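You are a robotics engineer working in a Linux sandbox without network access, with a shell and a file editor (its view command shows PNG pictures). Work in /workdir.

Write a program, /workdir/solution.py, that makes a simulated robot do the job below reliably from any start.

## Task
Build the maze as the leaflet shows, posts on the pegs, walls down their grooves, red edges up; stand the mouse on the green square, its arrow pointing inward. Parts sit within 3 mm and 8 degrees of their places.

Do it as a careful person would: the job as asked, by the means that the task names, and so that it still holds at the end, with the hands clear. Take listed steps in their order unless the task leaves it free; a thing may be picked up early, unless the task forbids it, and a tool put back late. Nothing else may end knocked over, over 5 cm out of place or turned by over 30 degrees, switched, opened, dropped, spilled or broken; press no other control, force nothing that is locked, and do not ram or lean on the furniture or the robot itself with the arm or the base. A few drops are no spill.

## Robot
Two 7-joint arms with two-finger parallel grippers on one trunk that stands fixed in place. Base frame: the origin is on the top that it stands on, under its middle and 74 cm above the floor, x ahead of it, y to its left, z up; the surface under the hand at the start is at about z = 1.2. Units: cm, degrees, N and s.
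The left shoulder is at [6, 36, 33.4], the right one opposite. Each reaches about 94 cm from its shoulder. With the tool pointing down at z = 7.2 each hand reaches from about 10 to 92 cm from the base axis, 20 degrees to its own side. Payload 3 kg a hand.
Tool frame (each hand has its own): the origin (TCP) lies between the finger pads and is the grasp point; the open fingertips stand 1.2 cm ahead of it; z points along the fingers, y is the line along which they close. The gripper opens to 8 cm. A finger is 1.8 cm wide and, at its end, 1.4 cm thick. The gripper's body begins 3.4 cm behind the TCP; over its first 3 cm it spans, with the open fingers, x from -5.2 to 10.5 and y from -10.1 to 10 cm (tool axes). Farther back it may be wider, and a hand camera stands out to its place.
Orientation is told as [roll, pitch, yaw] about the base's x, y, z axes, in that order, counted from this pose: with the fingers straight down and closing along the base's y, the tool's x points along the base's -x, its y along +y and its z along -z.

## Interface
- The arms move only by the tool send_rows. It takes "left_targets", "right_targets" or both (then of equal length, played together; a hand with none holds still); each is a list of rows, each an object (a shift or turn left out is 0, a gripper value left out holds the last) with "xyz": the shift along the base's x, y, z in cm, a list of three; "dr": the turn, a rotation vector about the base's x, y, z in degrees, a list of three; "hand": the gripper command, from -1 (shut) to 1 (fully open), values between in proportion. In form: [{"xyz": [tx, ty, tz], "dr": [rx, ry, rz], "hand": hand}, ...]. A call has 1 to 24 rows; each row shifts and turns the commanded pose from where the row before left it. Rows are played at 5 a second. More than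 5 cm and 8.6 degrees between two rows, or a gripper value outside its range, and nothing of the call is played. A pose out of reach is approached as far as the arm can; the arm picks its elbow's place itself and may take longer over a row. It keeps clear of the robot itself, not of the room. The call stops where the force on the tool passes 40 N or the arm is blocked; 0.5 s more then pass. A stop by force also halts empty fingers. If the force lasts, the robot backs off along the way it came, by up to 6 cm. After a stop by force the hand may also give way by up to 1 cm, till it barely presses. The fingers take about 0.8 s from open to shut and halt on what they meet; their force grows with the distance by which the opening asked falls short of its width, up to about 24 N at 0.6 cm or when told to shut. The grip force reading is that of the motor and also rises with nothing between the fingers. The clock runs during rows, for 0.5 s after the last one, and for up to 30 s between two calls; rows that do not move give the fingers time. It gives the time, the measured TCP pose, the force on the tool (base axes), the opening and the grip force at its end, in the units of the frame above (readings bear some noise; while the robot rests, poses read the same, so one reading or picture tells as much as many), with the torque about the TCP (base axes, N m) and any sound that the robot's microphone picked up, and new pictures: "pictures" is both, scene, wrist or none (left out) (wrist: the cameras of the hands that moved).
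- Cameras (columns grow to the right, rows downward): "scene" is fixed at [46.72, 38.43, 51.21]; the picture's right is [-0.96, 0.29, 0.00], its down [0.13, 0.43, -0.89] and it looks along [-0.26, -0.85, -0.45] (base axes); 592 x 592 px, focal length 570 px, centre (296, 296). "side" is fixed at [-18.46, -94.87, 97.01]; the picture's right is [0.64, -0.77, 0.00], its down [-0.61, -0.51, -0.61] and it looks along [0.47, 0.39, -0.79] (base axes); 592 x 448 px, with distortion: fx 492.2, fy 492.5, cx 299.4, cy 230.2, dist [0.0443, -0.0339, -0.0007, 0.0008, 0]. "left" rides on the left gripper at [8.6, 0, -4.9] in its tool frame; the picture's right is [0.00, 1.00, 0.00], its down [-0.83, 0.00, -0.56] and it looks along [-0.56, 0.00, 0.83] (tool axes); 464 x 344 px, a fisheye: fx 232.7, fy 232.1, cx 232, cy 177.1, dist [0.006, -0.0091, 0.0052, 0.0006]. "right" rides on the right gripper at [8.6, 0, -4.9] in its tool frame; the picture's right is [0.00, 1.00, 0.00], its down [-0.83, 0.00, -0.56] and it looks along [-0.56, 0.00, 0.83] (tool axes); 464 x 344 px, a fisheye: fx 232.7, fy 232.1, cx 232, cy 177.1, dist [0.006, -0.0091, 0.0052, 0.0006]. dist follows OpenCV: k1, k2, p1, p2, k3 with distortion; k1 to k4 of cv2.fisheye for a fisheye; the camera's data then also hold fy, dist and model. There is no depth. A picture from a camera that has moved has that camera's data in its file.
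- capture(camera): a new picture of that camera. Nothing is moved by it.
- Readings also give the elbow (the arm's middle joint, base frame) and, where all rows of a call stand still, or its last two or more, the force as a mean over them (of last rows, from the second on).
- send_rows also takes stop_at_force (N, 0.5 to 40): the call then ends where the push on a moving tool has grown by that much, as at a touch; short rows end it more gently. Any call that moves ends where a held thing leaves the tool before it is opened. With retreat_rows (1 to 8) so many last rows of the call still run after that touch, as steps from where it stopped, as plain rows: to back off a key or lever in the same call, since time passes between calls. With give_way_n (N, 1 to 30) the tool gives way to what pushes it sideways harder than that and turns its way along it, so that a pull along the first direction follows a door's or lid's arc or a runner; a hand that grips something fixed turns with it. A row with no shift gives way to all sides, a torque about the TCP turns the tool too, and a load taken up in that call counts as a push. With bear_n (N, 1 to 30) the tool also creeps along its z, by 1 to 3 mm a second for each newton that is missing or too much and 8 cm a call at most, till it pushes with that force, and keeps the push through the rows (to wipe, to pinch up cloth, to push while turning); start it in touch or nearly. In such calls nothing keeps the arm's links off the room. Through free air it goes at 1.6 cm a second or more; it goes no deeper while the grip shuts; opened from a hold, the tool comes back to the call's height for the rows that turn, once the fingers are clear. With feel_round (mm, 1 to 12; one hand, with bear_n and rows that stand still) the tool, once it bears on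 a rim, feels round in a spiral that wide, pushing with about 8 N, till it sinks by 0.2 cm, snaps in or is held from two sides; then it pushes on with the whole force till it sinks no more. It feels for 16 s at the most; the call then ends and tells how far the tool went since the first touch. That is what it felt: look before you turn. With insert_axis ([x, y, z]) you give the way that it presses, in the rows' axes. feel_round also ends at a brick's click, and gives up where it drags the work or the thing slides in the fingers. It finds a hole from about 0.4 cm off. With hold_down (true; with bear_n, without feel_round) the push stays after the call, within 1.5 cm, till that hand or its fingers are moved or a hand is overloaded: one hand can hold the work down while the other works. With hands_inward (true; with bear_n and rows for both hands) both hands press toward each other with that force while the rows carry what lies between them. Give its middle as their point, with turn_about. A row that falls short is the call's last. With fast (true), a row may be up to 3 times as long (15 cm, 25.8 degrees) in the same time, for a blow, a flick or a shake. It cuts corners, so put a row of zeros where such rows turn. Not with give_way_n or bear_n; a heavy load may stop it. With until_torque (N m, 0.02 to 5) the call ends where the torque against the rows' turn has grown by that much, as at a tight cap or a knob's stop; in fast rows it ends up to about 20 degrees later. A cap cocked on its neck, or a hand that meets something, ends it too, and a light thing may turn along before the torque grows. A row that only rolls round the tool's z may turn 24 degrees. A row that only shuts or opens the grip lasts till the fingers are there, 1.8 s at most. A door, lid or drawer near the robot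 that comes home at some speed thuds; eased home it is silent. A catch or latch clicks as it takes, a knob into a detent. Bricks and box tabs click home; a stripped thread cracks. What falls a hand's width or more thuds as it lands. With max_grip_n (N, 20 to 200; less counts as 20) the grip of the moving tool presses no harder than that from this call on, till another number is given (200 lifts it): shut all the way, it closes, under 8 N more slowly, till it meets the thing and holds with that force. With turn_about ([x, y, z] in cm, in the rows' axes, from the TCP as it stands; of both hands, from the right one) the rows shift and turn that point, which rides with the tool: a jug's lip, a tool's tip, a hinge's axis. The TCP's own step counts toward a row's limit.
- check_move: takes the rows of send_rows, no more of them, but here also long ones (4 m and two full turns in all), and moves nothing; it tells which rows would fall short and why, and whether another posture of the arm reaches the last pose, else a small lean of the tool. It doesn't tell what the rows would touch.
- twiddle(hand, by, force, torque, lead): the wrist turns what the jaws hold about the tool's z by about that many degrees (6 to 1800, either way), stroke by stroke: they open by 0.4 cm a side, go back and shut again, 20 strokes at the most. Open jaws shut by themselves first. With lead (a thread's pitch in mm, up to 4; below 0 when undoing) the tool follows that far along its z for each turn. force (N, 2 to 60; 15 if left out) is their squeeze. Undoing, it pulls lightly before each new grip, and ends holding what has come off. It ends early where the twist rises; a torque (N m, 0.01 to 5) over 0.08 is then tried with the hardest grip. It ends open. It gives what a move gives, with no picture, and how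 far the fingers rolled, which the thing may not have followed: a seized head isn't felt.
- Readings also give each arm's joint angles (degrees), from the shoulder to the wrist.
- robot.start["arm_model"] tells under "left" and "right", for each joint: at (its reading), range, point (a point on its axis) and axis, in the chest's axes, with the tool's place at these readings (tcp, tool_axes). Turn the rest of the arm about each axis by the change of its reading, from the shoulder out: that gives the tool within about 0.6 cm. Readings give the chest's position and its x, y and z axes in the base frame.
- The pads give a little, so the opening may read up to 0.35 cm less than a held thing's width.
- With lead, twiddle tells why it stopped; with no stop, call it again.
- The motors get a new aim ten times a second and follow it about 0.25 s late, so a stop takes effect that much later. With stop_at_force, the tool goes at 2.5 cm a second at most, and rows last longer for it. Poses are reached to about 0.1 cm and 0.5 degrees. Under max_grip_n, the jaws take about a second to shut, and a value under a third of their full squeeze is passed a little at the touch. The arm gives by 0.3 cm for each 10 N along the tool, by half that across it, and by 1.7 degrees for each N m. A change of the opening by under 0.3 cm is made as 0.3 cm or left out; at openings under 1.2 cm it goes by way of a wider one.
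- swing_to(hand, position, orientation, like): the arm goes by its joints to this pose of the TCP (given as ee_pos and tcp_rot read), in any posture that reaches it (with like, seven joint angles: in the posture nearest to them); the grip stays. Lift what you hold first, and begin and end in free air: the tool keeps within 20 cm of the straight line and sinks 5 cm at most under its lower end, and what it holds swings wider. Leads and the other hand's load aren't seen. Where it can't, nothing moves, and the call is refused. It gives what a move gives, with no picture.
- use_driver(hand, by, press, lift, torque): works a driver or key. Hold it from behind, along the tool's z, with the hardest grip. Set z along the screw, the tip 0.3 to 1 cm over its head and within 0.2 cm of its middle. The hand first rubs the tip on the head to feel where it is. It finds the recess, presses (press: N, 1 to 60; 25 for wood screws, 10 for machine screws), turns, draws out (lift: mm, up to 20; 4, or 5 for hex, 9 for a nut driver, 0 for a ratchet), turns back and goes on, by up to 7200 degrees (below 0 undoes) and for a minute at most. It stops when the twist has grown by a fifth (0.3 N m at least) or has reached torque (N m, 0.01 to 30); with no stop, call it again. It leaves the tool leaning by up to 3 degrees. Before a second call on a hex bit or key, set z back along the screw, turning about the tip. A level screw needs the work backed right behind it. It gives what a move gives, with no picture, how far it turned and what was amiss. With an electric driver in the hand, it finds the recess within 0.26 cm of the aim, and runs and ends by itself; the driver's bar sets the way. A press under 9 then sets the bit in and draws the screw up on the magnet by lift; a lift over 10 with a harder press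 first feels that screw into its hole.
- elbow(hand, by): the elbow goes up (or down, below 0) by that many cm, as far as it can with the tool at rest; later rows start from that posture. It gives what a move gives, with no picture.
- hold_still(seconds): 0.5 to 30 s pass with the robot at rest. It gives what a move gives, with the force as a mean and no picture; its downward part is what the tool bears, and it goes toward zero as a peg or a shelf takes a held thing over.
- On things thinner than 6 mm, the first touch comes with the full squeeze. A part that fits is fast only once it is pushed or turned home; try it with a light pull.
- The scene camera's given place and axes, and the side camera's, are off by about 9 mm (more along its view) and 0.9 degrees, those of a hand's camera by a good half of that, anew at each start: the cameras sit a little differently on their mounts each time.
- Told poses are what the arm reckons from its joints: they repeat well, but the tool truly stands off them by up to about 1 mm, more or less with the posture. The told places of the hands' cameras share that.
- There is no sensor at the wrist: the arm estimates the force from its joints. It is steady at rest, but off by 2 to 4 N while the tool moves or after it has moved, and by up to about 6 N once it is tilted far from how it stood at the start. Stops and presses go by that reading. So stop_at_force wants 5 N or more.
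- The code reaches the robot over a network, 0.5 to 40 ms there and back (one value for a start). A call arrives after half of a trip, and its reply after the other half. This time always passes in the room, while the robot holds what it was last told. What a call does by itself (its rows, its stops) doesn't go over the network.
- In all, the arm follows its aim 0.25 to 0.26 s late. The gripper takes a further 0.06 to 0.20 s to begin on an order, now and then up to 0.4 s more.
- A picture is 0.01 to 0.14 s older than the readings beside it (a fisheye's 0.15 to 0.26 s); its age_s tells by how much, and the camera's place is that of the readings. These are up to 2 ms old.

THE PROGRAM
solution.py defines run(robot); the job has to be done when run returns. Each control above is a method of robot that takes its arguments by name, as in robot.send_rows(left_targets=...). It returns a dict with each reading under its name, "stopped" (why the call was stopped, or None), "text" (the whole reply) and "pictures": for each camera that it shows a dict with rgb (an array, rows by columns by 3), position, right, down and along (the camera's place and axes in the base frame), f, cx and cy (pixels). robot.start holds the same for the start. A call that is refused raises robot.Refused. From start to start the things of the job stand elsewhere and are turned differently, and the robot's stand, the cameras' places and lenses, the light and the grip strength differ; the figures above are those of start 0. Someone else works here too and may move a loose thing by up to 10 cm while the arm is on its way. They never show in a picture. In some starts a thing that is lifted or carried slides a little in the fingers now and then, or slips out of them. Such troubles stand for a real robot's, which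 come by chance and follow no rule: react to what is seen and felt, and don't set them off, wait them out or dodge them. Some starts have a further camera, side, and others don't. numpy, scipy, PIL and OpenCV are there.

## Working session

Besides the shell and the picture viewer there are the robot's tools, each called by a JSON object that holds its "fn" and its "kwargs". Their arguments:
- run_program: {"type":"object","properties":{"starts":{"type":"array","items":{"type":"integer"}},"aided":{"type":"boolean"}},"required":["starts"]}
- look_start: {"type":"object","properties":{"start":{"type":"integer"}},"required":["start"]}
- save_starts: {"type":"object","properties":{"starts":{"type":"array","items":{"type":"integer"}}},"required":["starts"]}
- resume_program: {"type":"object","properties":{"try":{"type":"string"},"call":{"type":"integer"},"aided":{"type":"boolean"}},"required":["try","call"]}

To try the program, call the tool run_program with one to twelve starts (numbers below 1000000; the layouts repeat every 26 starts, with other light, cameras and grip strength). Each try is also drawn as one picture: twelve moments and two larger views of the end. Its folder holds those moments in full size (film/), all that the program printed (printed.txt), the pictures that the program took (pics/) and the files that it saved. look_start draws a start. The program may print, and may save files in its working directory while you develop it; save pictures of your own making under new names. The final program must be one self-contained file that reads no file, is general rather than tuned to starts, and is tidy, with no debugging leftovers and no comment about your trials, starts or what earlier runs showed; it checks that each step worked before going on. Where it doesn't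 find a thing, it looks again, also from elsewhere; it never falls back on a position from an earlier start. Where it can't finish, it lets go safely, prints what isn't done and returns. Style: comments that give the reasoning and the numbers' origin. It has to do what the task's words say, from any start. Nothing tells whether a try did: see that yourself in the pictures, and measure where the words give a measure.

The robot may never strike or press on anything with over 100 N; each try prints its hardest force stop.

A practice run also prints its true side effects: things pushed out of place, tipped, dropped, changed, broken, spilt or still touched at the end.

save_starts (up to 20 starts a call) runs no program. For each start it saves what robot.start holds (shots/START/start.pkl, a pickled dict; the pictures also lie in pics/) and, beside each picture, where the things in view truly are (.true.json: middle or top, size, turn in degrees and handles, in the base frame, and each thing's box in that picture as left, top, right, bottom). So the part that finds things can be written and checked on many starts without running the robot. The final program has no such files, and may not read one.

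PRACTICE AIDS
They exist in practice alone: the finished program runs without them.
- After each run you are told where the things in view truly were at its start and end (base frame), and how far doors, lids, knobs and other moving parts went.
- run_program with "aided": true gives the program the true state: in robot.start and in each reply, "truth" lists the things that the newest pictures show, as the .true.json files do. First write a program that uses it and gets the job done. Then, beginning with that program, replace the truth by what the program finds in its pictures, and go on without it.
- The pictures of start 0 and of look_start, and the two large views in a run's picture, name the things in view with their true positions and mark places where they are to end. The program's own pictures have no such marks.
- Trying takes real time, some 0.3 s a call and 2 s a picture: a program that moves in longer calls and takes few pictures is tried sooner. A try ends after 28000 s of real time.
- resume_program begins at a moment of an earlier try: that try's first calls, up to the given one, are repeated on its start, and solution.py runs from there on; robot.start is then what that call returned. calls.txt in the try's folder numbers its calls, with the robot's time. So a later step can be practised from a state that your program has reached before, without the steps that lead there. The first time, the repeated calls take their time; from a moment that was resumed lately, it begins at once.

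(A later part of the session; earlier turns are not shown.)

```bash
cd /workdir; cat src/90_work.py
```

```text
# ---------------------------------------------------------------------------
# Taking parts up and putting them in
# ---------------------------------------------------------------------------

ENTRY = {'post': PEG[1], 'wall': HEIGHT, 'mouse': 0.0}  # how high a part's foot is where it meets its peg or grooves
PROBES = [(0, 0), (0, 0), (0, 0.1), (0, -0.1), (0.1, 0), (-0.1, 0)]  # a tongue has about this much play in its groove


class Fitter(Planner):

    def __init__(self, robot):
        super().__init__(robot)
        self.heading = None  # (arm, the tool's pose that it is on its way to)

    def head_for(self, way):
        self.heading = way.arm, way.end
        self.go(way.arm, way.postures)

    def lower(self, arm, tool, height, force):
        """Straight down till the tool is this high over a pose, or is stopped by this force."""
        return arm.move(shift(z=tool[2, 3] + height - arm.tool[2, 3]) @ arm.tool, 0.15, stop_at_force=force)

    def let_go(self, arm, frame):
        """Releases the held part, which is then at frame."""
        held, arm.held = arm.held, None
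        part = Loose(held.kind, frame)
        self.room.loose.append(part)
        arm.jaws(held.width + SLACK)
        arm.rise(arm.tool[2, 3] + HOVER - 1)
        return part

    # -- taking up --

    def find_again(self, arm, part):
        """A close look at a part and what is round it; someone may have moved it."""
        view = arm.look()
        self.observe(arm, view)
        if part in self.room.loose:
            blockers = self.room.blockers(arm) + self.room.things([part])[1:]
            frame, share = (fit_standing(view, part.kind, part.frame, self.room.blockers(arm)) if part.standing else
                            fit_fallen([view], part.kind, part.frame, blockers, 0.1))
            note('again', untwist(inv(part.frame) @ frame).round(2), round(share, 2)) #DEV
            if share > (0.5 if part.standing else 0.3):
                part.frame, part.seen_from = frame, norm(frame[:3, 3] - view.camera[:3, 3])
                return
            self.lose(part)
        raise Failed(f'a {part.kind} is no longer where it was')

    def fetch(self, move):
        arm, part, grip = move.fetch.arm, move.part, move.grip
        part.escapes += 1
        self.calibrate(arm)
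        arm.jaws(grip.opening)
        self.head_for(move.fetch)
        self.find_again(arm, part)
        frame = nearest_alike(part.kind, part.frame, move.fetch.frame)
        tool, halfway, hover = (frame @ pose(place=height * grip.out) @ grip.coming for height in (0, HOVER / 2, HOVER))
        if apart(frame, move.fetch.frame) > 1.5 or angle_between(frame, move.fetch.frame) > 12:
            raise Failed(f'the {part.kind} has been moved')
        if self.space(arm).descent([tool, halfway], arm.hand(grip.opening), 0.05, 0.3)[0] == np.inf or not arm.can_reach(tool):
            raise Failed(f'the {part.kind} cannot be taken as planned')
        try:
            # The fingertips may just touch the floor beside a flat part.
            if not arm.move(halfway) or not arm.move(tool, 0.5, stop_at_force=8) and arm.tool[2, 3] > tool[2, 3] + 0.25:
                raise Failed(f'the fingers met something on their way down to a {part.kind}')
            arm.jaws(0)
            if abs(arm.opening - grip.width) > 0.4:
                arm.jaws(grip.opening)
                raise Failed(f'the fingers did not close on the {part.kind}')
            self.room.loose.remove(part)
            arm.held = Held(grip, arm.opening)
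        finally:
            arm.move(hover, 1.5)
        arm.rise(FLOOR + HEIGHT + 1.5 + tool[2, 3] - apply(frame, CLOUD[part.kind])[:, 2].min())

    def sight_held(self, arm, view):
        """Reads from a picture how a part sits in an arm's fingers by now; tells whether it shows."""
        held = arm.held
        frame, share, slid = fit_held(view, held, arm.tool)
        if share > 0.35:
            held.frame = frame
            held.expected = frame if slid else held.expected
        return share > 0.35

    # -- putting in --

    def aim(self, arm, place, height, short):
        """Brings the held part to this height over a place on the board; returns the tool's pose that seats it.

        Part and board are measured in one picture, so the errors of arm and camera cancel."""
        for _ in range(3):
            view = arm.look()
            if not self.sight_held(arm, view):
                raise Failed(f'the {arm.held.kind} does not show in the fingers as it should')
            board = self.sight_board(arm, view, near=place)
            tool = (self.room.board if board is None else board) @ place @ inv(arm.held.frame)
            steady = apart(tool, arm.tool) < 0.4 and angle_between(tool, arm.tool) < 2.5
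            line = [shift(z=each) @ tool for each in (short, HOVER / 2)]
            if not steady and self.space(arm).descent(line, arm.hand(arm.held.width + SLACK), 0, 0.3)[0] == np.inf:
                self.heading = None
                raise Failed(f'the {arm.held.kind} has slid too far in the fingers')
            arm.move(shift(z=height + 1.2 * (not steady)) @ tool)
            if steady:
                return tool
        raise Failed(f'the {arm.held.kind} does not keep still')

    def engage(self, arm, place, short):
        """Gets the held post on its peg or wall into its grooves; returns the tool's pose that seats it."""
        kind, entry = arm.held.kind, ENTRY[arm.held.kind]
        for probe in PROBES:
            tool = self.aim(arm, place, entry + 0.5, short)
            arm.settle(shift(z=entry + 0.3) @ tool @ arm.held.frame @ shift(*probe) @ inv(arm.held.frame))
            if kind == 'mouse':
                return tool
            # Feeling round presses with 8 N, which would swivel a wall that is held off its middle.
            if not self.lower(arm, tool, entry - 0.5, 6) and abs(arm.held.grip.base[0, 3]) < 0.5:
                note('blocked', (arm.tool[:3, 3] - tool[:3, 3]).round(3)) #DEV
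                arm.play_rows([{}], bear_n=8, feel_round=3, insert_axis=[0, 0, -1])
                note('FEEL', (arm.tool[:3, 3] - tool[:3, 3]).round(3)) #DEV
            seated = tool @ arm.held.frame
            self.sight_held(arm, arm.look())
            off = untwist(inv(seated) @ arm.tool @ arm.held.frame)
            note('engaged?', off.round(2)) #DEV
            if off[2] < entry - 0.3 and norm(off[3:]) < 2.5:
                return seated @ inv(arm.held.frame)
            arm.rise(arm.tool[2, 3] + 2.5)
        raise Failed(f'the {kind} does not go in')

    def insert(self, way, slot):
        arm, place = way.arm, inv(self.room.board) @ way.frame
        self.head_for(way)
        tool = self.engage(arm, place, way.short)
        if arm.tool[2, 3] > tool[2, 3] + way.short + 0.4:
            self.lower(arm, tool, way.short + 0.3, 12)
        if not way.short:
            self.lower(arm, tool, -0.2, 7)
        note('seated', (arm.tool[:3, 3] - tool[:3, 3]).round(3)) #DEV
        felt = arm.tool[2, 3] < tool[2, 3] + 0.15
        self.confirm(arm, self.let_go(arm, self.room.board @ place), slot, felt)

    def confirm(self, arm, part, slot, felt):
        """Measures how a released part sits in its slot. It counts as built with 0.05 cm (the free-standing
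        mouse with 0.1 cm) and 3 degrees to spare on the task's limits; otherwise it stays a loose part.

        Pegs and grooves leave a part free only to sit high, and a wall also to slant. A picture
        from above tells that poorly, so if the hand has felt the part at its seat, this is tried first."""
        view = arm.look()
        place = nearest_alike(part.kind, seat(slot), inv(self.room.board) @ part.frame)
        board = self.sight_board(arm, view, near=place)
        there = (self.room.board if board is None else board) @ place
        free = [(0, (0.4, 0.4, 0.02, 0.1, 0.1, 5))]
        seated = [(0, (0.08, 0.05, 0.02, 0.3, 0.3, 1.5))]
        high = [(height, (0.08, 0.05, 0.4, 1, 3, 1.5)) for height in np.linspace(0, HEIGHT, 7)]
        for guesses in [free] if part.kind == 'mouse' else [seated, high] if felt else [high]:
            frame, share = max((fit([view], TOP_EDGES[part.kind], there @ shift(z=height), spread, (6, 4, 3, 2, 2))
                                for height, spread in guesses), key=lambda result: result[1])
            off = untwist(inv(there) @ frame)
            note('result', slot, off.round(2), round(share, 2), felt) #DEV
            if share > 0.45 and norm(off[:3]) < (0.2 if part.kind == 'mouse' else 0.25) and norm(off[3:]) < 5:
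                self.room.loose.remove(part)
                self.room.built.append(slot)
                return
        if share > 0.45:
            part.frame = self.room.board @ place @ twist(off)
        else:
            self.lose(part)

    def reach_down(self, way):
        """Brings the shut fingers to 0.8 cm over the end of a way."""
        way.arm.jaws(0)
        self.head_for(way)
        if not way.arm.move(shift(z=0.8) @ way.end, 1.0, stop_at_force=8):
            raise Failed('the fingers met something on their way down')

    def press_home(self, part, slot):
        """Presses on a part where it is highest, which also tells its height; the mouse is only looked at again."""
        part.presses += 1
        reach = 2.5 * (part.kind == 'wall' and abs(part.frame[2, 0]) > 0.02) * np.sign(part.frame[2, 0])
        top = apply(part.frame, (reach, 0, TALL[part.kind]))
        top[2] = max(top[2], FLOOR + HEIGHT)
        way = self.touch(part, [top]).fetch
        if way and part.kind != 'mouse':
            home = shift(z=FLOOR + HEIGHT - top[2]) @ way.end
            self.reach_down(way)
            self.lower(way.arm, home, -0.3, 15)
            felt = way.arm.tool[2, 3] < home[2, 3] + 0.2
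            way.arm.rise(way.end[2, 3] + HOVER - 2)
            return self.confirm(way.arm, part, slot, felt)
        # Seen from its side, a wall does show its height.
        facing = yaw_of(part.frame) + np.array([90, -90, 60, -60, 120, -120])
        options = [(cost + self.handicap(arm), arm, postures) for arm in self.arms
                   for cost, _, postures in self.outlooks(arm, part.middle, 24, facing, (34,))]
        for _, arm, postures in sorted(options, key=lambda option: option[0])[:1]:
            self.calibrate(arm)
            self.go(arm, postures)
            self.confirm(arm, part, slot, False)

    # -- putting right --

    def shove(self, move):
        """Pushes a part along, or drags it under the fingertips; then it has to be found anew."""
        arm, way = move.fetch.arm, move.fetch
        self.reach_down(way)
        self.room.mishaps.append(self.heading)  # if it does not follow, another stroke is tried
        self.lose(move.part)
        self.lower(arm, way.end, 0 if move.beside else -0.6, 6)
        if move.beside:
            arm.move(pose(place=move.stroke) @ way.end, 0.4, stop_at_force=10)
            arm.move(pose(place=-0.7 * move.stroke / norm(move.stroke)) @ arm.tool)
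        else:
            # The force reading may be 4 N off.
            arm.play_rows([{}] * 5 + arm.rows_to(pose(place=move.stroke) @ arm.tool, 0.5), bear_n=8, insert_axis=[0, 0, -1])

    def set_down(self, way):
        arm = way.arm
        self.head_for(way)
        view = arm.look()
        self.sight_held(arm, view)
        self.observe(arm, view)
        if Boxes(self.room.things()).distance(apply(way.frame, CLOUD[arm.held.kind][::5])).min() < 0.5:
            raise Failed('the spot is no longer free')
        tool = way.frame @ inv(arm.held.frame)
        if arm.move(shift(z=1.5) @ tool, 1.0, stop_at_force=8):
            self.lower(arm, tool, -0.3, 5)
        if arm.blocked:
            raise Failed(f'the {arm.side} arm was blocked on its way down')
        note('set down', (arm.tool[:3, 3] - tool[:3, 3]).round(3)) #DEV
        self.let_go(arm, way.frame)

    def hand_over(self, giver, grip, gives, takes):
        """The other hand takes the giver's part by its top."""
        taker = self.other(giver)
        self.heading = giver, giver.links(gives)[0][0]
        taker.jaws(grip.opening + 1)
        self.go(giver, gives)
        self.travel(taker, takes)
        try:
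            for back in (6, 3):
                tool = giver.tool @ giver.held.frame @ shift(z=back) @ grip.holding
                if not taker.can_reach(tool) or not taker.move(tool, 1.5, stop_at_force=8):
                    raise Failed('the hands cannot meet')
                view = taker.look()
                giver.read(taker.reading)
                self.sight_held(giver, view)
            tool = giver.tool @ giver.held.frame @ grip.holding
            if hands_apart((giver.tool, giver.opening), (tool, taker.opening)) < 0 or not taker.move(tool, 0.5, stop_at_force=8):
                raise Failed('the hands are in each other\'s way')
            taker.jaws(0)
            if abs(taker.opening - grip.width) > 0.4:
                taker.jaws(grip.opening + 1)
                raise Failed(f'the other hand did not close on the {grip.kind}')
            width, giver.held, taker.held = giver.held.width, None, Held(grip, taker.opening)
            giver.jaws(width + SLACK)
        finally:
            leaving = giver if taker.held else taker
            leaving.move(leaving.tool @ shift(z=-STAND_OFF), 1.5)

    def put_away(self, arm, slot):
        """Gets a held part a step nearer to standing upright on a free spot."""
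        held = arm.held
        way = self.staging(arm, np.eye(4), slot) if held.frame[2, 2] < -0.4 else None
        if not way and held.offers < 3:
            held.offers += 1
            self.calibrate(self.other(arm))
            meeting = self.meeting(arm)
            if meeting:
                return self.hand_over(arm, *meeting)
        way = way or self.staging(arm, laid_flat(held.kind, inv(held.grip.base) @ held.grip.holding @ held.frame), slot)
        if not way:
            raise Failed(f'there is no free spot for the {held.kind}')
        self.set_down(way)


# ---------------------------------------------------------------------------
# The job
# ---------------------------------------------------------------------------

class Builder(Fitter):

    def clear_hands(self):
        """Up into free air, wherever a step has left them."""
        for arm in self.arms:
            arm.rise(ALOFT + 0.5)

    def step(self, slot):
        """Does the next thing that filling a slot calls for."""
        room = self.room
        self.heading = None
        self.clear_hands()
        for arm in self.arms:
            if arm.held:
                note('PUT AWAY', arm.side, arm.held.kind) #DEV
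                return self.put_away(arm, slot)
        if self.hints:
            return self.search()
        for part in room.loose:
            if part.kind == slot[0] and part.frame[2, 2] > 0.95 and apart(part.frame, room.board @ seat(slot)) < 0.5 and part.presses < 2:
                return self.press_home(part, slot)
        move = next((move for move in self.moves(slot) if move.part), None)
        if move is None:
            # Nothing seems possible: look again, and give what went wrong before another chance.
            note('NO PLAN', [(part.kind, part.middle.round(1)) for part in room.loose]) #DEV
            room.mishaps.clear()
            for part in [part for part in room.loose if part.kind == slot[0]]:
                self.lose(part)
            self.hints.append(room.board[:3, 3])
            raise Stuck(f'no {slot[0]} is within reach')
        note('PLAN', slot, move.fetch.arm.side, move.part.kind, move.part.middle.round(1), move.grip.name if move.grip else ('PUSH' if move.beside else 'DRAG', move.stroke.round(1), untwist(move.fetch.end @ DOWN).round(1)), round(move.cost, 2), 'direct short %.1f' % move.bring.short if move.bring else 'relay') #DEV
        if move.grip is None:
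            return self.shove(move)
        self.fetch(move)
        if move.bring:
            self.insert(move.bring, slot)

    def fill(self, slot):
        dead_ends = 0
        for _ in range(40):
            try:
                self.step(slot)
            except Slipped as loss:
                note('LOSS', loss, untwist(loss.frame).round(1)) #DEV
                self.hints.append(loss.frame[:3, 3])
                if self.heading and norm(self.heading[1][:3, 3] - loss.frame[:3, 3]) < HOVER:
                    self.room.mishaps.append(self.heading)  # so near to its place it may have caught on something
            except Stuck:
                dead_ends += 1
                if dead_ends > 2:
                    raise
            except Failed as fault:
                note('FAULT', fault) #DEV
                if self.heading:
                    self.room.mishaps.append(self.heading)
            if slot in self.room.built:
                return
        raise Failed(f'the {slot[0]} would not go in')

    def build(self):
        arm = self.locate_board()
        self.calibrate(arm)
        self.locate_leaflet(arm)
        self.search()
        for step in LEAFLET:
            for slot in self.order(step):
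                self.fill(slot)

    def retire(self):
        """Leaves the hands empty and clear."""
        for arm in self.arms:
            with contextlib.suppress(Failed):
                if arm.held:
                    arm.move(shift(z=-arm.tool[2, 3]) @ arm.tool, 0.5, stop_at_force=6)
                    self.let_go(arm, arm.tool @ arm.held.frame)
                self.clear_hands()
                self.park(arm)


def run(robot):
    builder = Builder(robot)
    try:
        builder.build()
    except Failed as fault:
        undone = [slot for step in LEAFLET for slot in step if slot not in builder.room.built]
        print(f'Not finished: {fault}. Still to be put in:', ', '.join(f'{kind} at {places}' for kind, *places in undone))
    builder.retire()
```

```bash
cd /workdir; cat src/30_view.py src/40_arm.py
```

```text
# ---------------------------------------------------------------------------
# Pictures of a hand's camera, and fitting edges to them
# ---------------------------------------------------------------------------

def camera_pose(picture):
    axes = np.array([picture['right'], picture['down'], picture['along']]).T
    return pose(Rotation.from_matrix(axes).as_matrix(), picture['position'])


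def tint(rgb):
    """A channel that is 0 on wood and on all greys, high on red, low on green and yellow.

    Wood and greys span a plane in colour space, about 1.12 R - 2 G + 0.91 B = 0.
    It is fitted anew to follow the colour cast, and held near that by a weak pull."""
    usual = np.array([1.12, -2.0, 0.91]) / norm(np.array([1.12, -2.0, 0.91]))
    colours, normal = rgb[::3, ::3].reshape(-1, 3).astype(float), usual
    for _ in range(6):
        weight = 1 / (1 + (colours @ normal / 2.5) ** 2) ** 2
        moment = (colours.T * weight) @ colours + 2e4 * (np.eye(3) - np.outer(usual, usual))
        normal = np.linalg.eigh(moment)[1][:, 0]
    return (rgb @ (normal * -2 / normal[1])).astype(np.float32)


def finger_boxes(tool, opening):
    """The fingers thicken from 1.4 cm at the pad to 2.6 cm at the root."""
    return [(tool @ turn('z', side), (-1.0, opening / 2, low), (1.0, opening / 2 + thick, high))
            for side in (0, 180) for low, high, thick in ((-0.6, 1.2, 1.4), (-3.4, -0.6, 2.6))]


class View:
    """A fisheye picture with the pose of the tool that took it."""

    def __init__(self, picture, tool, mount, opening):
        self.rgb, self.tool, self.mount, self.opening = picture['rgb'], tool, mount, opening
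        self.focal = np.array([picture['f'], picture['fy']])
        self.centre = np.array([picture['cx'], picture['cy']])
        self.lens = np.r_[picture['dist'][::-1], 1]
        self.colours = cv2.GaussianBlur(self.rgb, (0, 0), 0.8).astype(float).transpose(2, 0, 1)
        self.tint = tint(self.rgb)
        red, _, blue = self.rgb.astype(np.float32).transpose(2, 0, 1)
        # The tint is cut off just past 0, or a cap would seem wider beside the green square.
        self.channels = {RED: np.maximum(self.tint, -3), PRINT: np.maximum(-self.tint, -3),
                         BLUE: np.maximum(blue - red, -10), PALE: blue, SHADE: blue}
        # Even small, blurred caps reach a tint of 30; wood and blue stay under 12.
        self.reds = (cv2.GaussianBlur(self.tint, (0, 0), 0.8) > 20).astype(np.uint8)
        self.blues = self.colours[2] > 1.4 * self.colours[0] + 6
        # The image circle leaves the corners black.
        self.lit = cv2.erode(cv2.morphologyEx((self.rgb.max(2) > 6).astype(np.uint8), cv2.MORPH_CLOSE,
                                              np.ones((9, 9))), np.ones((7, 7)))

    @property
    def camera(self):
        return self.tool @ self.mount

    def pixels(self, points):
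        """Where points, given in the camera's frame, show."""
        across = np.hypot(points[..., 0], points[..., 1]) + 1e-12
        angle = np.arctan2(across, points[..., 2])
        bent = angle * np.polyval(self.lens, np.minimum(angle, 1.3) ** 2) / across
        return points[..., :2] * bent[..., None] * self.focal + self.centre

    def scale(self, frame):
        """Pixels to the cm at a thing."""
        return self.focal[0] / norm(frame[:3, 3] - self.camera[:3, 3])

    def project(self, points):
        return self.pixels(apply(inv(self.camera), points))

    def onto(self, pixels, height):
        """Where the rays of these pixels meet a level plane."""
        bent = (np.asarray(pixels) - self.centre) / self.focal
        radius = angle = norm(bent) + 1e-12
        for _ in range(4):
            angle = radius / np.polyval(self.lens, np.minimum(angle, 1.3) ** 2)
        rays = np.concatenate([bent * (np.sin(angle) / radius)[..., None], np.cos(angle)[..., None]], -1)
        rays, eye = rays @ self.camera[:3, :3].T, self.camera[:3, 3]
        return eye + rays * ((height - eye[2]) / np.minimum(rays[..., 2:], -1e-3))

    def patches(self, mask, height):
        """The connected patches of a mask, laid on a level plane: for each its
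        pose (x along its length), its length and its width."""
        _, labels, stats, _ = cv2.connectedComponentsWithStats(mask.astype(np.uint8) & self.lit)
        for label in np.flatnonzero(stats[1:, cv2.CC_STAT_AREA] >= 8) + 1:
            points = self.onto(np.argwhere(labels == label)[:, ::-1], height)[:, :2]
            (x, y), (length, width), yaw = cv2.minAreaRect(points.astype(np.float32))
            yield flat(x, y, yaw + 90 * (width > length)), max(length, width), min(length, width)

    @staticmethod
    def sample(image, pixels):
        pixels = pixels.astype(np.float32)
        return cv2.remap(image, pixels[..., 0], pixels[..., 1], cv2.INTER_LINEAR)

    def hand(self):
        """What shows of the hand itself: its fingers, and its body along the picture's lower edge."""
        return finger_boxes(self.tool, self.opening) + [(self.tool, (-2.2, -10.1, -11), (2.2, 10.1, -3.4))]

    def shows(self, points, blockers):
        """Which points lie within the picture with nothing before them."""
        seen = apply(inv(self.camera), points)
        inside = (seen[:, 2] > 0) & (self.sample(self.lit, self.pixels(seen)[None])[0] > 0)
        return inside & ~Boxes(self.hand() + list(blockers)).hide(self.camera[:3, 3], points, 0.12)

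    def covered(self, pixels, boxes, grow):
        """Which of these pixels show one of the boxes."""
        result, ends = np.zeros(len(pixels), bool), self.onto(pixels, -1)
        for box in boxes:
            result |= Boxes([box]).hide(self.camera[:3, 3], ends, grow)
        return result

    def trace(self, edges, frame, reach, blockers=()):
        """Looks for the edges of a thing at frame, up to reach pixels to either side.

        Returns the samples found, as (points in the thing's frame, pixels, normals
        in the picture), and how many should have shown."""
        to_camera = inv(self.camera) @ frame
        seen = moved(edges, to_camera)
        points = seen['point']
        # A white face seen edge on, within 7 degrees, is too thin to show.
        grazing = 0.12 * norm(points) * (edges['channel'] >= PALE)
        keep = ((points * seen['front']).sum(1) < -grazing) & ((points * seen['back']).sum(1) >= 0)
        keep &= self.shows(apply(frame, edges['point']), blockers)
        at = self.pixels(points)
        along = self.pixels(points + 0.01 * seen['along']) - at
        normal = np.c_[-along[:, 1], along[:, 0]] / (norm(along)[:, None] + 1e-12)
        normal *= np.sign(((self.pixels(points + 0.01 * seen['out']) - at) * normal).sum(1))[:, None]
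        steps = np.arange(-reach - 2, reach + 2.01, 0.25)
        lines = at[:, None] + steps[:, None] * normal[:, None]
        keep &= self.sample(self.lit, lines).all(1)
        if not keep.any():
            return (np.zeros((0, 3)), np.zeros((0, 2)), np.zeros((0, 2))), 0
        edges, at, normal, lines = edges[keep], at[keep], normal[keep], lines[keep]
        channel = edges['channel'][:, None]
        change = np.diff(np.choose(channel, [self.sample(image, lines) for image in self.channels.values()]))
        # The steepest fall, nearer ones preferred; then the centre of the fall round it.
        fall, middles = np.where(channel == SHADE, np.abs(change), np.maximum(-change, 0)), (steps[1:] + steps[:-1]) / 2
        smooth = cv2.GaussianBlur(fall, (9, 1), 2) * np.exp(-0.5 * (middles / reach) ** 2)
        found = middles[np.where(np.abs(middles) <= reach, smooth, 0).argmax(1)]
        for _ in range(3):
            weight = fall * np.clip(4.5 - 2 * np.abs(middles - found[:, None]), 0, 1)
            found = (weight * middles).sum(1) / (weight.sum(1) + 1e-6)
        # The grain is under 2 grey levels; the kit's edges fall by 30 and more.
        good = (weight.sum(1) > 16) & (np.abs(found) < reach)
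        return (edges['point'][good], (at + found[:, None] * normal)[good], normal[good]), len(edges)

    def misses(self, traced, to_camera):
        """By how many pixels the traced samples miss, with the thing at this pose in the camera's frame."""
        points, pixels, normals = traced
        return ((self.pixels(apply(to_camera, points)) - pixels) * normals).sum(1)


def solve(misses, start, spread, scale):
    """Robust least squares: misses(x) in pixels, good to about scale; x is
    expected within spread of 0."""
    x, spread = np.array(start, float), np.asarray(spread, float)
    for _ in range(5):
        miss = misses(x)
        slope = np.array([(misses(x + step) - miss) / 1e-3 for step in np.eye(len(x)) * 1e-3])
        weight = 1 / (1 + (miss / scale) ** 2) ** 2 / scale ** 2
        x -= np.linalg.solve((slope * weight) @ slope.T + np.diag(spread ** -2.0),
                             (slope * weight) @ miss + x / spread ** 2)
    return x


def fit(views, edges, frame, spread, reaches, blockers=()):
    """Moves a thing from frame, by about spread at the most along and about its
    own axes, till its edges meet the pictures'. Returns its pose and the share
    of the edge samples that then lie within 0.7 pixels."""
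    def misses(x):
        return np.concatenate([view.misses(traced, inv(view.camera) @ frame @ twist(x))
                               for view, (traced, _) in zip(views, traces)])

    x = np.zeros(6)
    for reach in reaches:
        traces = [view.trace(edges, frame @ twist(x), reach, blockers) for view in views]
        x = solve(misses, x, spread, max(0.4, reach / 2.5))
    return frame @ twist(x), (np.abs(misses(x)) < 0.7).sum() / max(sum(due for _, due in traces), 8)


# ---------------------------------------------------------------------------
# An arm: its joints, its shape and its moves
# ---------------------------------------------------------------------------

class Failed(Exception):
    """A step did not work; the text says which."""


class Stuck(Failed):
    """No step is possible with what is known."""


class Slipped(Failed):
    """A part has left the fingers at this pose."""

    def __init__(self, kind, frame):
        super().__init__(f'a {kind} slipped out of the fingers')
        self.kind, self.frame = kind, frame


class Held:
    """A part in a hand: the grip, the opening that the fingers read on it, and its pose in
    the tool's frame, both as expected and as last seen."""

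    def __init__(self, grip, width):
        self.kind, self.grip, self.width = grip.kind, grip, width
        self.expected = self.frame = inv(grip.holding)
        self.offers = 0  # how often it was held out to the other hand


def about(axis, angles):
    """Rotation matrices about y or z for an array of angles in radians."""
    cos, sin, zero = np.cos(angles), np.sin(angles), np.zeros_like(angles)
    rows = ([cos, -sin, zero, sin, cos, zero, zero, zero, zero + 1] if axis == 'z' else
            [cos, zero, sin, zero, zero + 1, zero, -sin, zero, cos])
    return np.stack(rows, -1).reshape(-1, 3, 3)


def balls(xs, ys, zs, radius, more=0):
    """Rows of x, y, z, the true radius, and the radius that the robot keeps off its own body."""
    return [(x, y, z, radius, radius + more) for x in xs for y in ys for z in zs]


# The right hand in the tool's frame, from pictures of one hand by the other; what the robot adds was felt out with check_move.
BULK = np.array(
    balls((0,), np.linspace(-8, 8, 7), (-5.7, -8.6), 2.3, 0.6)                        # the body
    + balls((-5.1,), (-1.2, 1.2), (-4.7, -7.8), 0.4, 0.5)                             # the box on its back
    + balls((9.3,), (0,), (-6.2,), 2.4) + balls((5.5,), (0,), (-7.6,), 1.2)           # the camera on its stalk
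    + balls((0,), (0,), (-13.5, -19, -23), 4.6, 0.3)                                  # the wrist
    + balls((0,), (-6.3,), (-13.5,), 2.6, 0.3))
HAND = np.vstack([
    BULK,
    balls((-1.9, 1.9), np.linspace(-9.7, 9.7, 11), (-3.8,), 0.4),  # the body's lower edges
    balls((-1.9, 1.9), (-9.7, 9.7), (-6,), 0.75, 0.2),        # its ends
    balls((-1, 1), (-9.7, 9.7), (-11,), 0, 0.6)])             # the corners over them


# Either hand as boxes, 0.6 cm larger than life: body, back, camera and wrist.
HAND_BOXES = [((-2.9, -10.7, -11.5), (2.9, 10.7, -2.8)), ((-6.1, -2.2, -8.8), (0, 2.2, -3.7)),
              ((0, -3, -9.4), (12.3, 3, -3.2)), ((-5.2, -5.2, -28), (5.2, 5.2, -8.5)), ((-3.2, -9.5, -17), (3.2, 9.5, -10))]


@functools.lru_cache(256)
def hand_balls(opening):
    """The right hand with its fingers."""
    result = []
    for sign in (1, -1):
        for z, thick in ((1.0, 0.2), (1.0, 1.2), (0.2, 0.2), (0.2, 1.2), (-0.6, 0.2), (-0.6, 1.2), (-1.6, 1.8), (-2.6, 2.35)):
            result += balls((-0.7, 0, 0.7), (sign * (opening / 2 + thick),), (z,), 0.2, 0.7)
    return np.vstack([HAND, result])


def hands_apart(first, second):
    """The gap between two hands, each given as (the tool's pose, opening)."""
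    gaps = []
    for (tool, opening), (other, other_opening) in ((first, second), (second, first)):
        boxes, shape = Boxes(finger_boxes(tool, opening) + [(tool, *box) for box in HAND_BOXES]), hand_balls(other_opening)
        gaps.append((boxes.distance(apply(other, shape[:, :3])) - shape[:, 3]).min())
    return min(gaps)


def part_balls(kind, frame):
    """A held part as balls; frame is its pose in the tool's frame."""
    (half_x, half_y), radius = HALF[kind], 0.3
    result = np.array(balls(np.linspace(radius - half_x, half_x - radius, 2 + int(half_x)),
                            (radius - half_y, half_y - radius), (radius, TALL[kind] - radius), radius))
    result[:, :3] = apply(frame, result[:, :3])
    return result


class Arm:
    # Link lengths, as robot.start['arm_model'] tells them: shoulder to elbow, the
    # elbow's offset, elbow to wrist, the wrist's offset, wrist to TCP.
    UPPER, CROOK, FORE, OFFSET, HAND_LENGTH = 31.6, 8.25, 38.4, 8.8, 20.7
    # The balls of links(): wrist (2), forearm (4), elbow (3), upper arm (2), shoulder (2).
    LINK_RADII = np.array([4.8, 4.5, 3.5, 3.5, 6, 6, 5.7, 5.7, 5.7, 6, 6, 5.8, 5.8])

    def __init__(self, robot, side):
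        self.robot, self.side, self.reading = robot, side, robot.hold_still(seconds=0.5)
        model = robot.start['arm_model'][side]
        self.shoulder = np.add(robot.start['chest position'], model['point'][0])
        self.range = np.array(model['range'])
        # The left arm is the right one's mirror image, so it counts its joints 1, 3, 5 and 7 the other way round.
        self.mirror = np.array([1, np.sign(model['axis'][0][2]), 1])
        self.sense = np.where(np.arange(7) % 2, 1, self.mirror[1])
        self.told_mount = inv(self.tool) @ camera_pose(self.picture())
        self.mount = self.told_mount  # until the camera is calibrated
        self.held = None

    # -- readings --

    @property
    def tool(self):
        return (pose(place=self.reading[self.side + '_ee_pos'])
                @ turn('xyz', self.reading[self.side + '_tcp_rot']) @ DOWN)

    @property
    def joints(self):
        return np.array(self.reading[self.side + '_joint angles'])

    @property
    def opening(self):
        return self.reading[self.side + '_grip_width']

    @property
    def blocked(self):
        """Whether the last call ended because a link met something."""
        return 'blocked' in (self.reading['stopped'] or '')

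    def read(self, reading):
        self.reading = reading
        if self.held and self.opening < self.held.width - 0.5:
            lost, self.held = self.held, None
            log('SLIPPED', self) #DEV
            raise Slipped(lost.kind, self.tool @ lost.frame)

    def hand(self, opening):
        """The hand and its fingers as balls."""
        return hand_balls(opening) * (*self.mirror, 1, 1)

    def shape(self):
        """The same as they are now, with what they hold."""
        return np.vstack([self.hand(self.opening)] + ([part_balls(self.held.kind, self.held.frame)] if self.held else []))

    # -- kinematics --

    def chain(self, postures):
        """For rows of joint angles: how five links are turned, where elbow and wrist are, and the tool's poses."""
        q = np.radians(np.atleast_2d(postures) * self.sense).T
        root = about('z', q[0])
        upper = root @ about('y', q[1]) @ about('z', q[2])
        fore = upper @ about('y', q[3])
        wrist = fore @ about('z', q[4])
        hand = wrist @ about('y', q[5])
        elbow = self.shoulder + upper @ [self.CROOK, 0, self.UPPER]
        centre = elbow + fore @ [-self.CROOK, 0, self.FORE]
        tools = np.tile(np.eye(4), (q.shape[1], 1, 1))
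        tools[:, :3, :3] = hand @ about('z', q[6])
        tools[:, :3, 3] = centre + hand @ [-self.OFFSET, 0, self.HAND_LENGTH]
        return root, upper, fore, wrist, hand, elbow, centre, tools

    def links(self, postures):
        """For rows of joint angles: the tool's poses and the middles of the links' balls."""
        root, upper, _, wrist, _, elbow, centre, tools = self.chain(postures)
        middles = ([centre + wrist @ (at * self.mirror) for at in ([0, 0, 0], [0, 7, 0], [0, 8, -9], [0, 6, -16], [0, 0, -24], [0, 0, -32])]
                   + [elbow + upper @ [0, y, 0] for y in (0, -5.5, 5.5)]
                   + [self.shoulder + upper @ [0, 0, z] for z in (22, 12)]
                   + [self.shoulder + root @ [0, y, 0] for y in (-7, 7)])
        return tools, np.stack(middles, 1)

    def freedom(self, postures):
        """The Jacobian's least singular value, in m and radians. Under about 0.05 the
        joints have to race for a small move, and the robot refuses to carry things."""
        root, upper, fore, wrist, hand, elbow, centre, tools = self.chain(postures)
        axes = np.stack([root @ Z, root @ Y, upper @ Z, upper @ Y, fore @ Z, wrist @ Y, hand @ Z], 1)
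        tcp = tools[:, :3, 3]
        levers = np.stack([tcp - point for point in [self.shoulder] * 3 + [elbow, centre, centre, tcp]], 1)
        jacobian = np.concatenate([np.cross(axes, levers) / 100, axes], -1)
        return np.sqrt(np.abs(np.linalg.eigvalsh(jacobian.transpose(0, 2, 1) @ jacobian)[:, 0]))

    def postures(self, tool):
        """All postures that reach a pose, one for each degree of joint 7 and each branch."""
        q7 = np.radians(np.arange(*self.range[6]) * self.sense[6])
        hand = tool[:3, :3] @ about('z', -q7)
        back = (self.shoulder - tool[:3, 3]) @ hand + [-self.OFFSET, 0, self.HAND_LENGTH]
        upper, fore = np.hypot(self.CROOK, self.UPPER), np.hypot(self.CROOK, self.FORE)
        found = []
        with np.errstate(invalid='ignore'):
            # The distance from wrist to shoulder sets the elbow, its direction joints 5 and 6.
            q4 = (np.arccos((norm(back) ** 2 - upper ** 2 - fore ** 2) / (2 * upper * fore))
                  + np.arctan2(self.CROOK, self.UPPER) + np.arctan2(self.CROOK, self.FORE))
            seen = -(about('y', -q4) @ [self.CROOK, 0, self.UPPER] + [-self.CROOK, 0, self.FORE])
            lean = np.arcsin(-back[:, 1] / seen[:, 0])
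            for q5, side in itertools.product((lean, np.pi - lean), (1, -1)):
                q6 = np.arctan2(seen[:, 0] * np.cos(q5), seen[:, 2]) - np.arctan2(back[:, 0], back[:, 2])
                rest = hand @ about('y', -q6) @ about('z', -q5) @ about('y', -q4)
                found.append(np.c_[np.arctan2(side * rest[:, 1, 2], side * rest[:, 0, 2]), side * np.arccos(rest[:, 2, 2]),
                                   np.arctan2(side * rest[:, 2, 1], -side * rest[:, 2, 0]), q4, q5, q6, q7])
            found = np.degrees(np.vstack(found)) * self.sense
            found[:, :6] = (found[:, :6] + 180) % 360 - 180
            # The elbow is straight at 27 degrees.
            return found[(self.play(found).min(1) > 1.5) & (found[:, 3] > 35)]

    def play(self, postures):
        """How far each joint is from its ends."""
        return np.minimum(postures - self.range[:, 0], self.range[:, 1] - postures)

    # -- moves --

    def rows_to(self, target, stride):
        """Rows along the straight line from the measured pose to target."""
        tool = self.tool
        way, swing = target[:3, 3] - tool[:3, 3], untwist(target @ inv(tool))[3:]
        count = int(np.ceil(max(norm(way) / stride, norm(swing) / min(8, 5 * stride), 1)))
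        return [{'xyz': (way / count).tolist(), 'dr': (swing / count).tolist()}] * count

    def play_rows(self, rows, **options):
        """Tells whether all rows were played."""
        for first in range(0, len(rows), 24):
            self.read(self.robot.send_rows(**{self.side + '_targets': rows[first:first + 24]}, **options))
            log('rows', self) #DEV
            if self.reading['stopped']:
                return False
        return True

    def can_reach(self, target):
        """Whether the robot itself finds the straight move to a pose clear."""
        row = {'xyz': (target[:3, 3] - self.tool[:3, 3]).tolist(), 'dr': untwist(target @ inv(self.tool))[3:].tolist()}
        text = self.robot.check_move(**{self.side + '_targets': [row]})['text']
        if 'short' in text: note('check_move:', text, self.joints.round().tolist(), target[:3, 3].round(1)) #DEV
        return 'short' not in text

    def move(self, target, stride=2.0, **options):
        """A straight move; tells whether it got there."""
        return (self.play_rows(self.rows_to(target, stride), **options)
                and norm(self.tool[:3, 3] - target[:3, 3]) < 0.5)

    def settle(self, target):
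        """Moves on till the readings meet target as well as the joints' friction lets them."""
        for _ in range(3):
            if norm(self.tool[:3, 3] - target[:3, 3]) < 0.05 and angle_between(self.tool, target) < 0.35:
                break
            if not self.move(target, 1.0, stop_at_force=10):
                raise Failed('the hand was held up where it should be free')

    def rise(self, height):
        """Straight up till the TCP is this high."""
        for _ in range(3):
            if self.tool[2, 3] < height - 0.5:
                self.move(shift(z=height - self.tool[2, 3]) @ self.tool, 1.5)

    def swing(self, posture, halvings=3):
        """Goes by the joints to a posture; tells whether it got there. The robot takes
        the halves of many a swing that it refuses whole, and the shortest as straight moves."""
        tool = self.links(posture)[0][0]
        angles = Rotation.from_matrix((tool @ DOWN)[:3, :3]).as_euler('xyz', degrees=True)
        try:
            self.read(self.robot.swing_to(hand=self.side, position=tool[:3, 3].tolist(),
                                          orientation=angles.tolist(), like=list(map(float, posture))))
        except self.robot.Refused:
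            note('REFUSED swing', self.side, self.joints.round().tolist(), np.round(posture).tolist(), tool[:3, 3].round(1), angles.round(), halvings) #DEV
            if halvings:
                return self.swing((self.joints + posture) / 2, halvings - 1) and self.swing(posture, halvings - 1)
            if not (self.can_reach(tool) and self.move(tool)):
                return False
        log('swing(%d)' % np.abs(posture - self.joints).max(), self) #DEV
        if self.reading['stopped'] or norm(self.tool[:3, 3] - tool[:3, 3]) > 1:
            raise Failed(f'the {self.side} arm was stopped in a swing: {self.reading["stopped"]}')
        # The arm has a say in where its elbow goes; from a quite different posture, the planned way on is void.
        return np.abs(posture - self.joints).max() < 35

    def jaws(self, opening):
        self.play_rows([{'hand': float(np.clip(opening / 4 - 1, -1, 1))}])

    def picture(self):
        return self.robot.capture(camera=self.side)['pictures'][self.side]

    def look(self):
        """A picture at rest: it is up to 0.26 s old, and the arm follows its aim as late."""
        self.read(self.robot.hold_still(seconds=0.5))
        picture = self.picture()
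        view = View(picture, camera_pose(picture) @ inv(self.told_mount), self.mount, self.opening)
        keep(view, picture, self) #DEV
        return view
```

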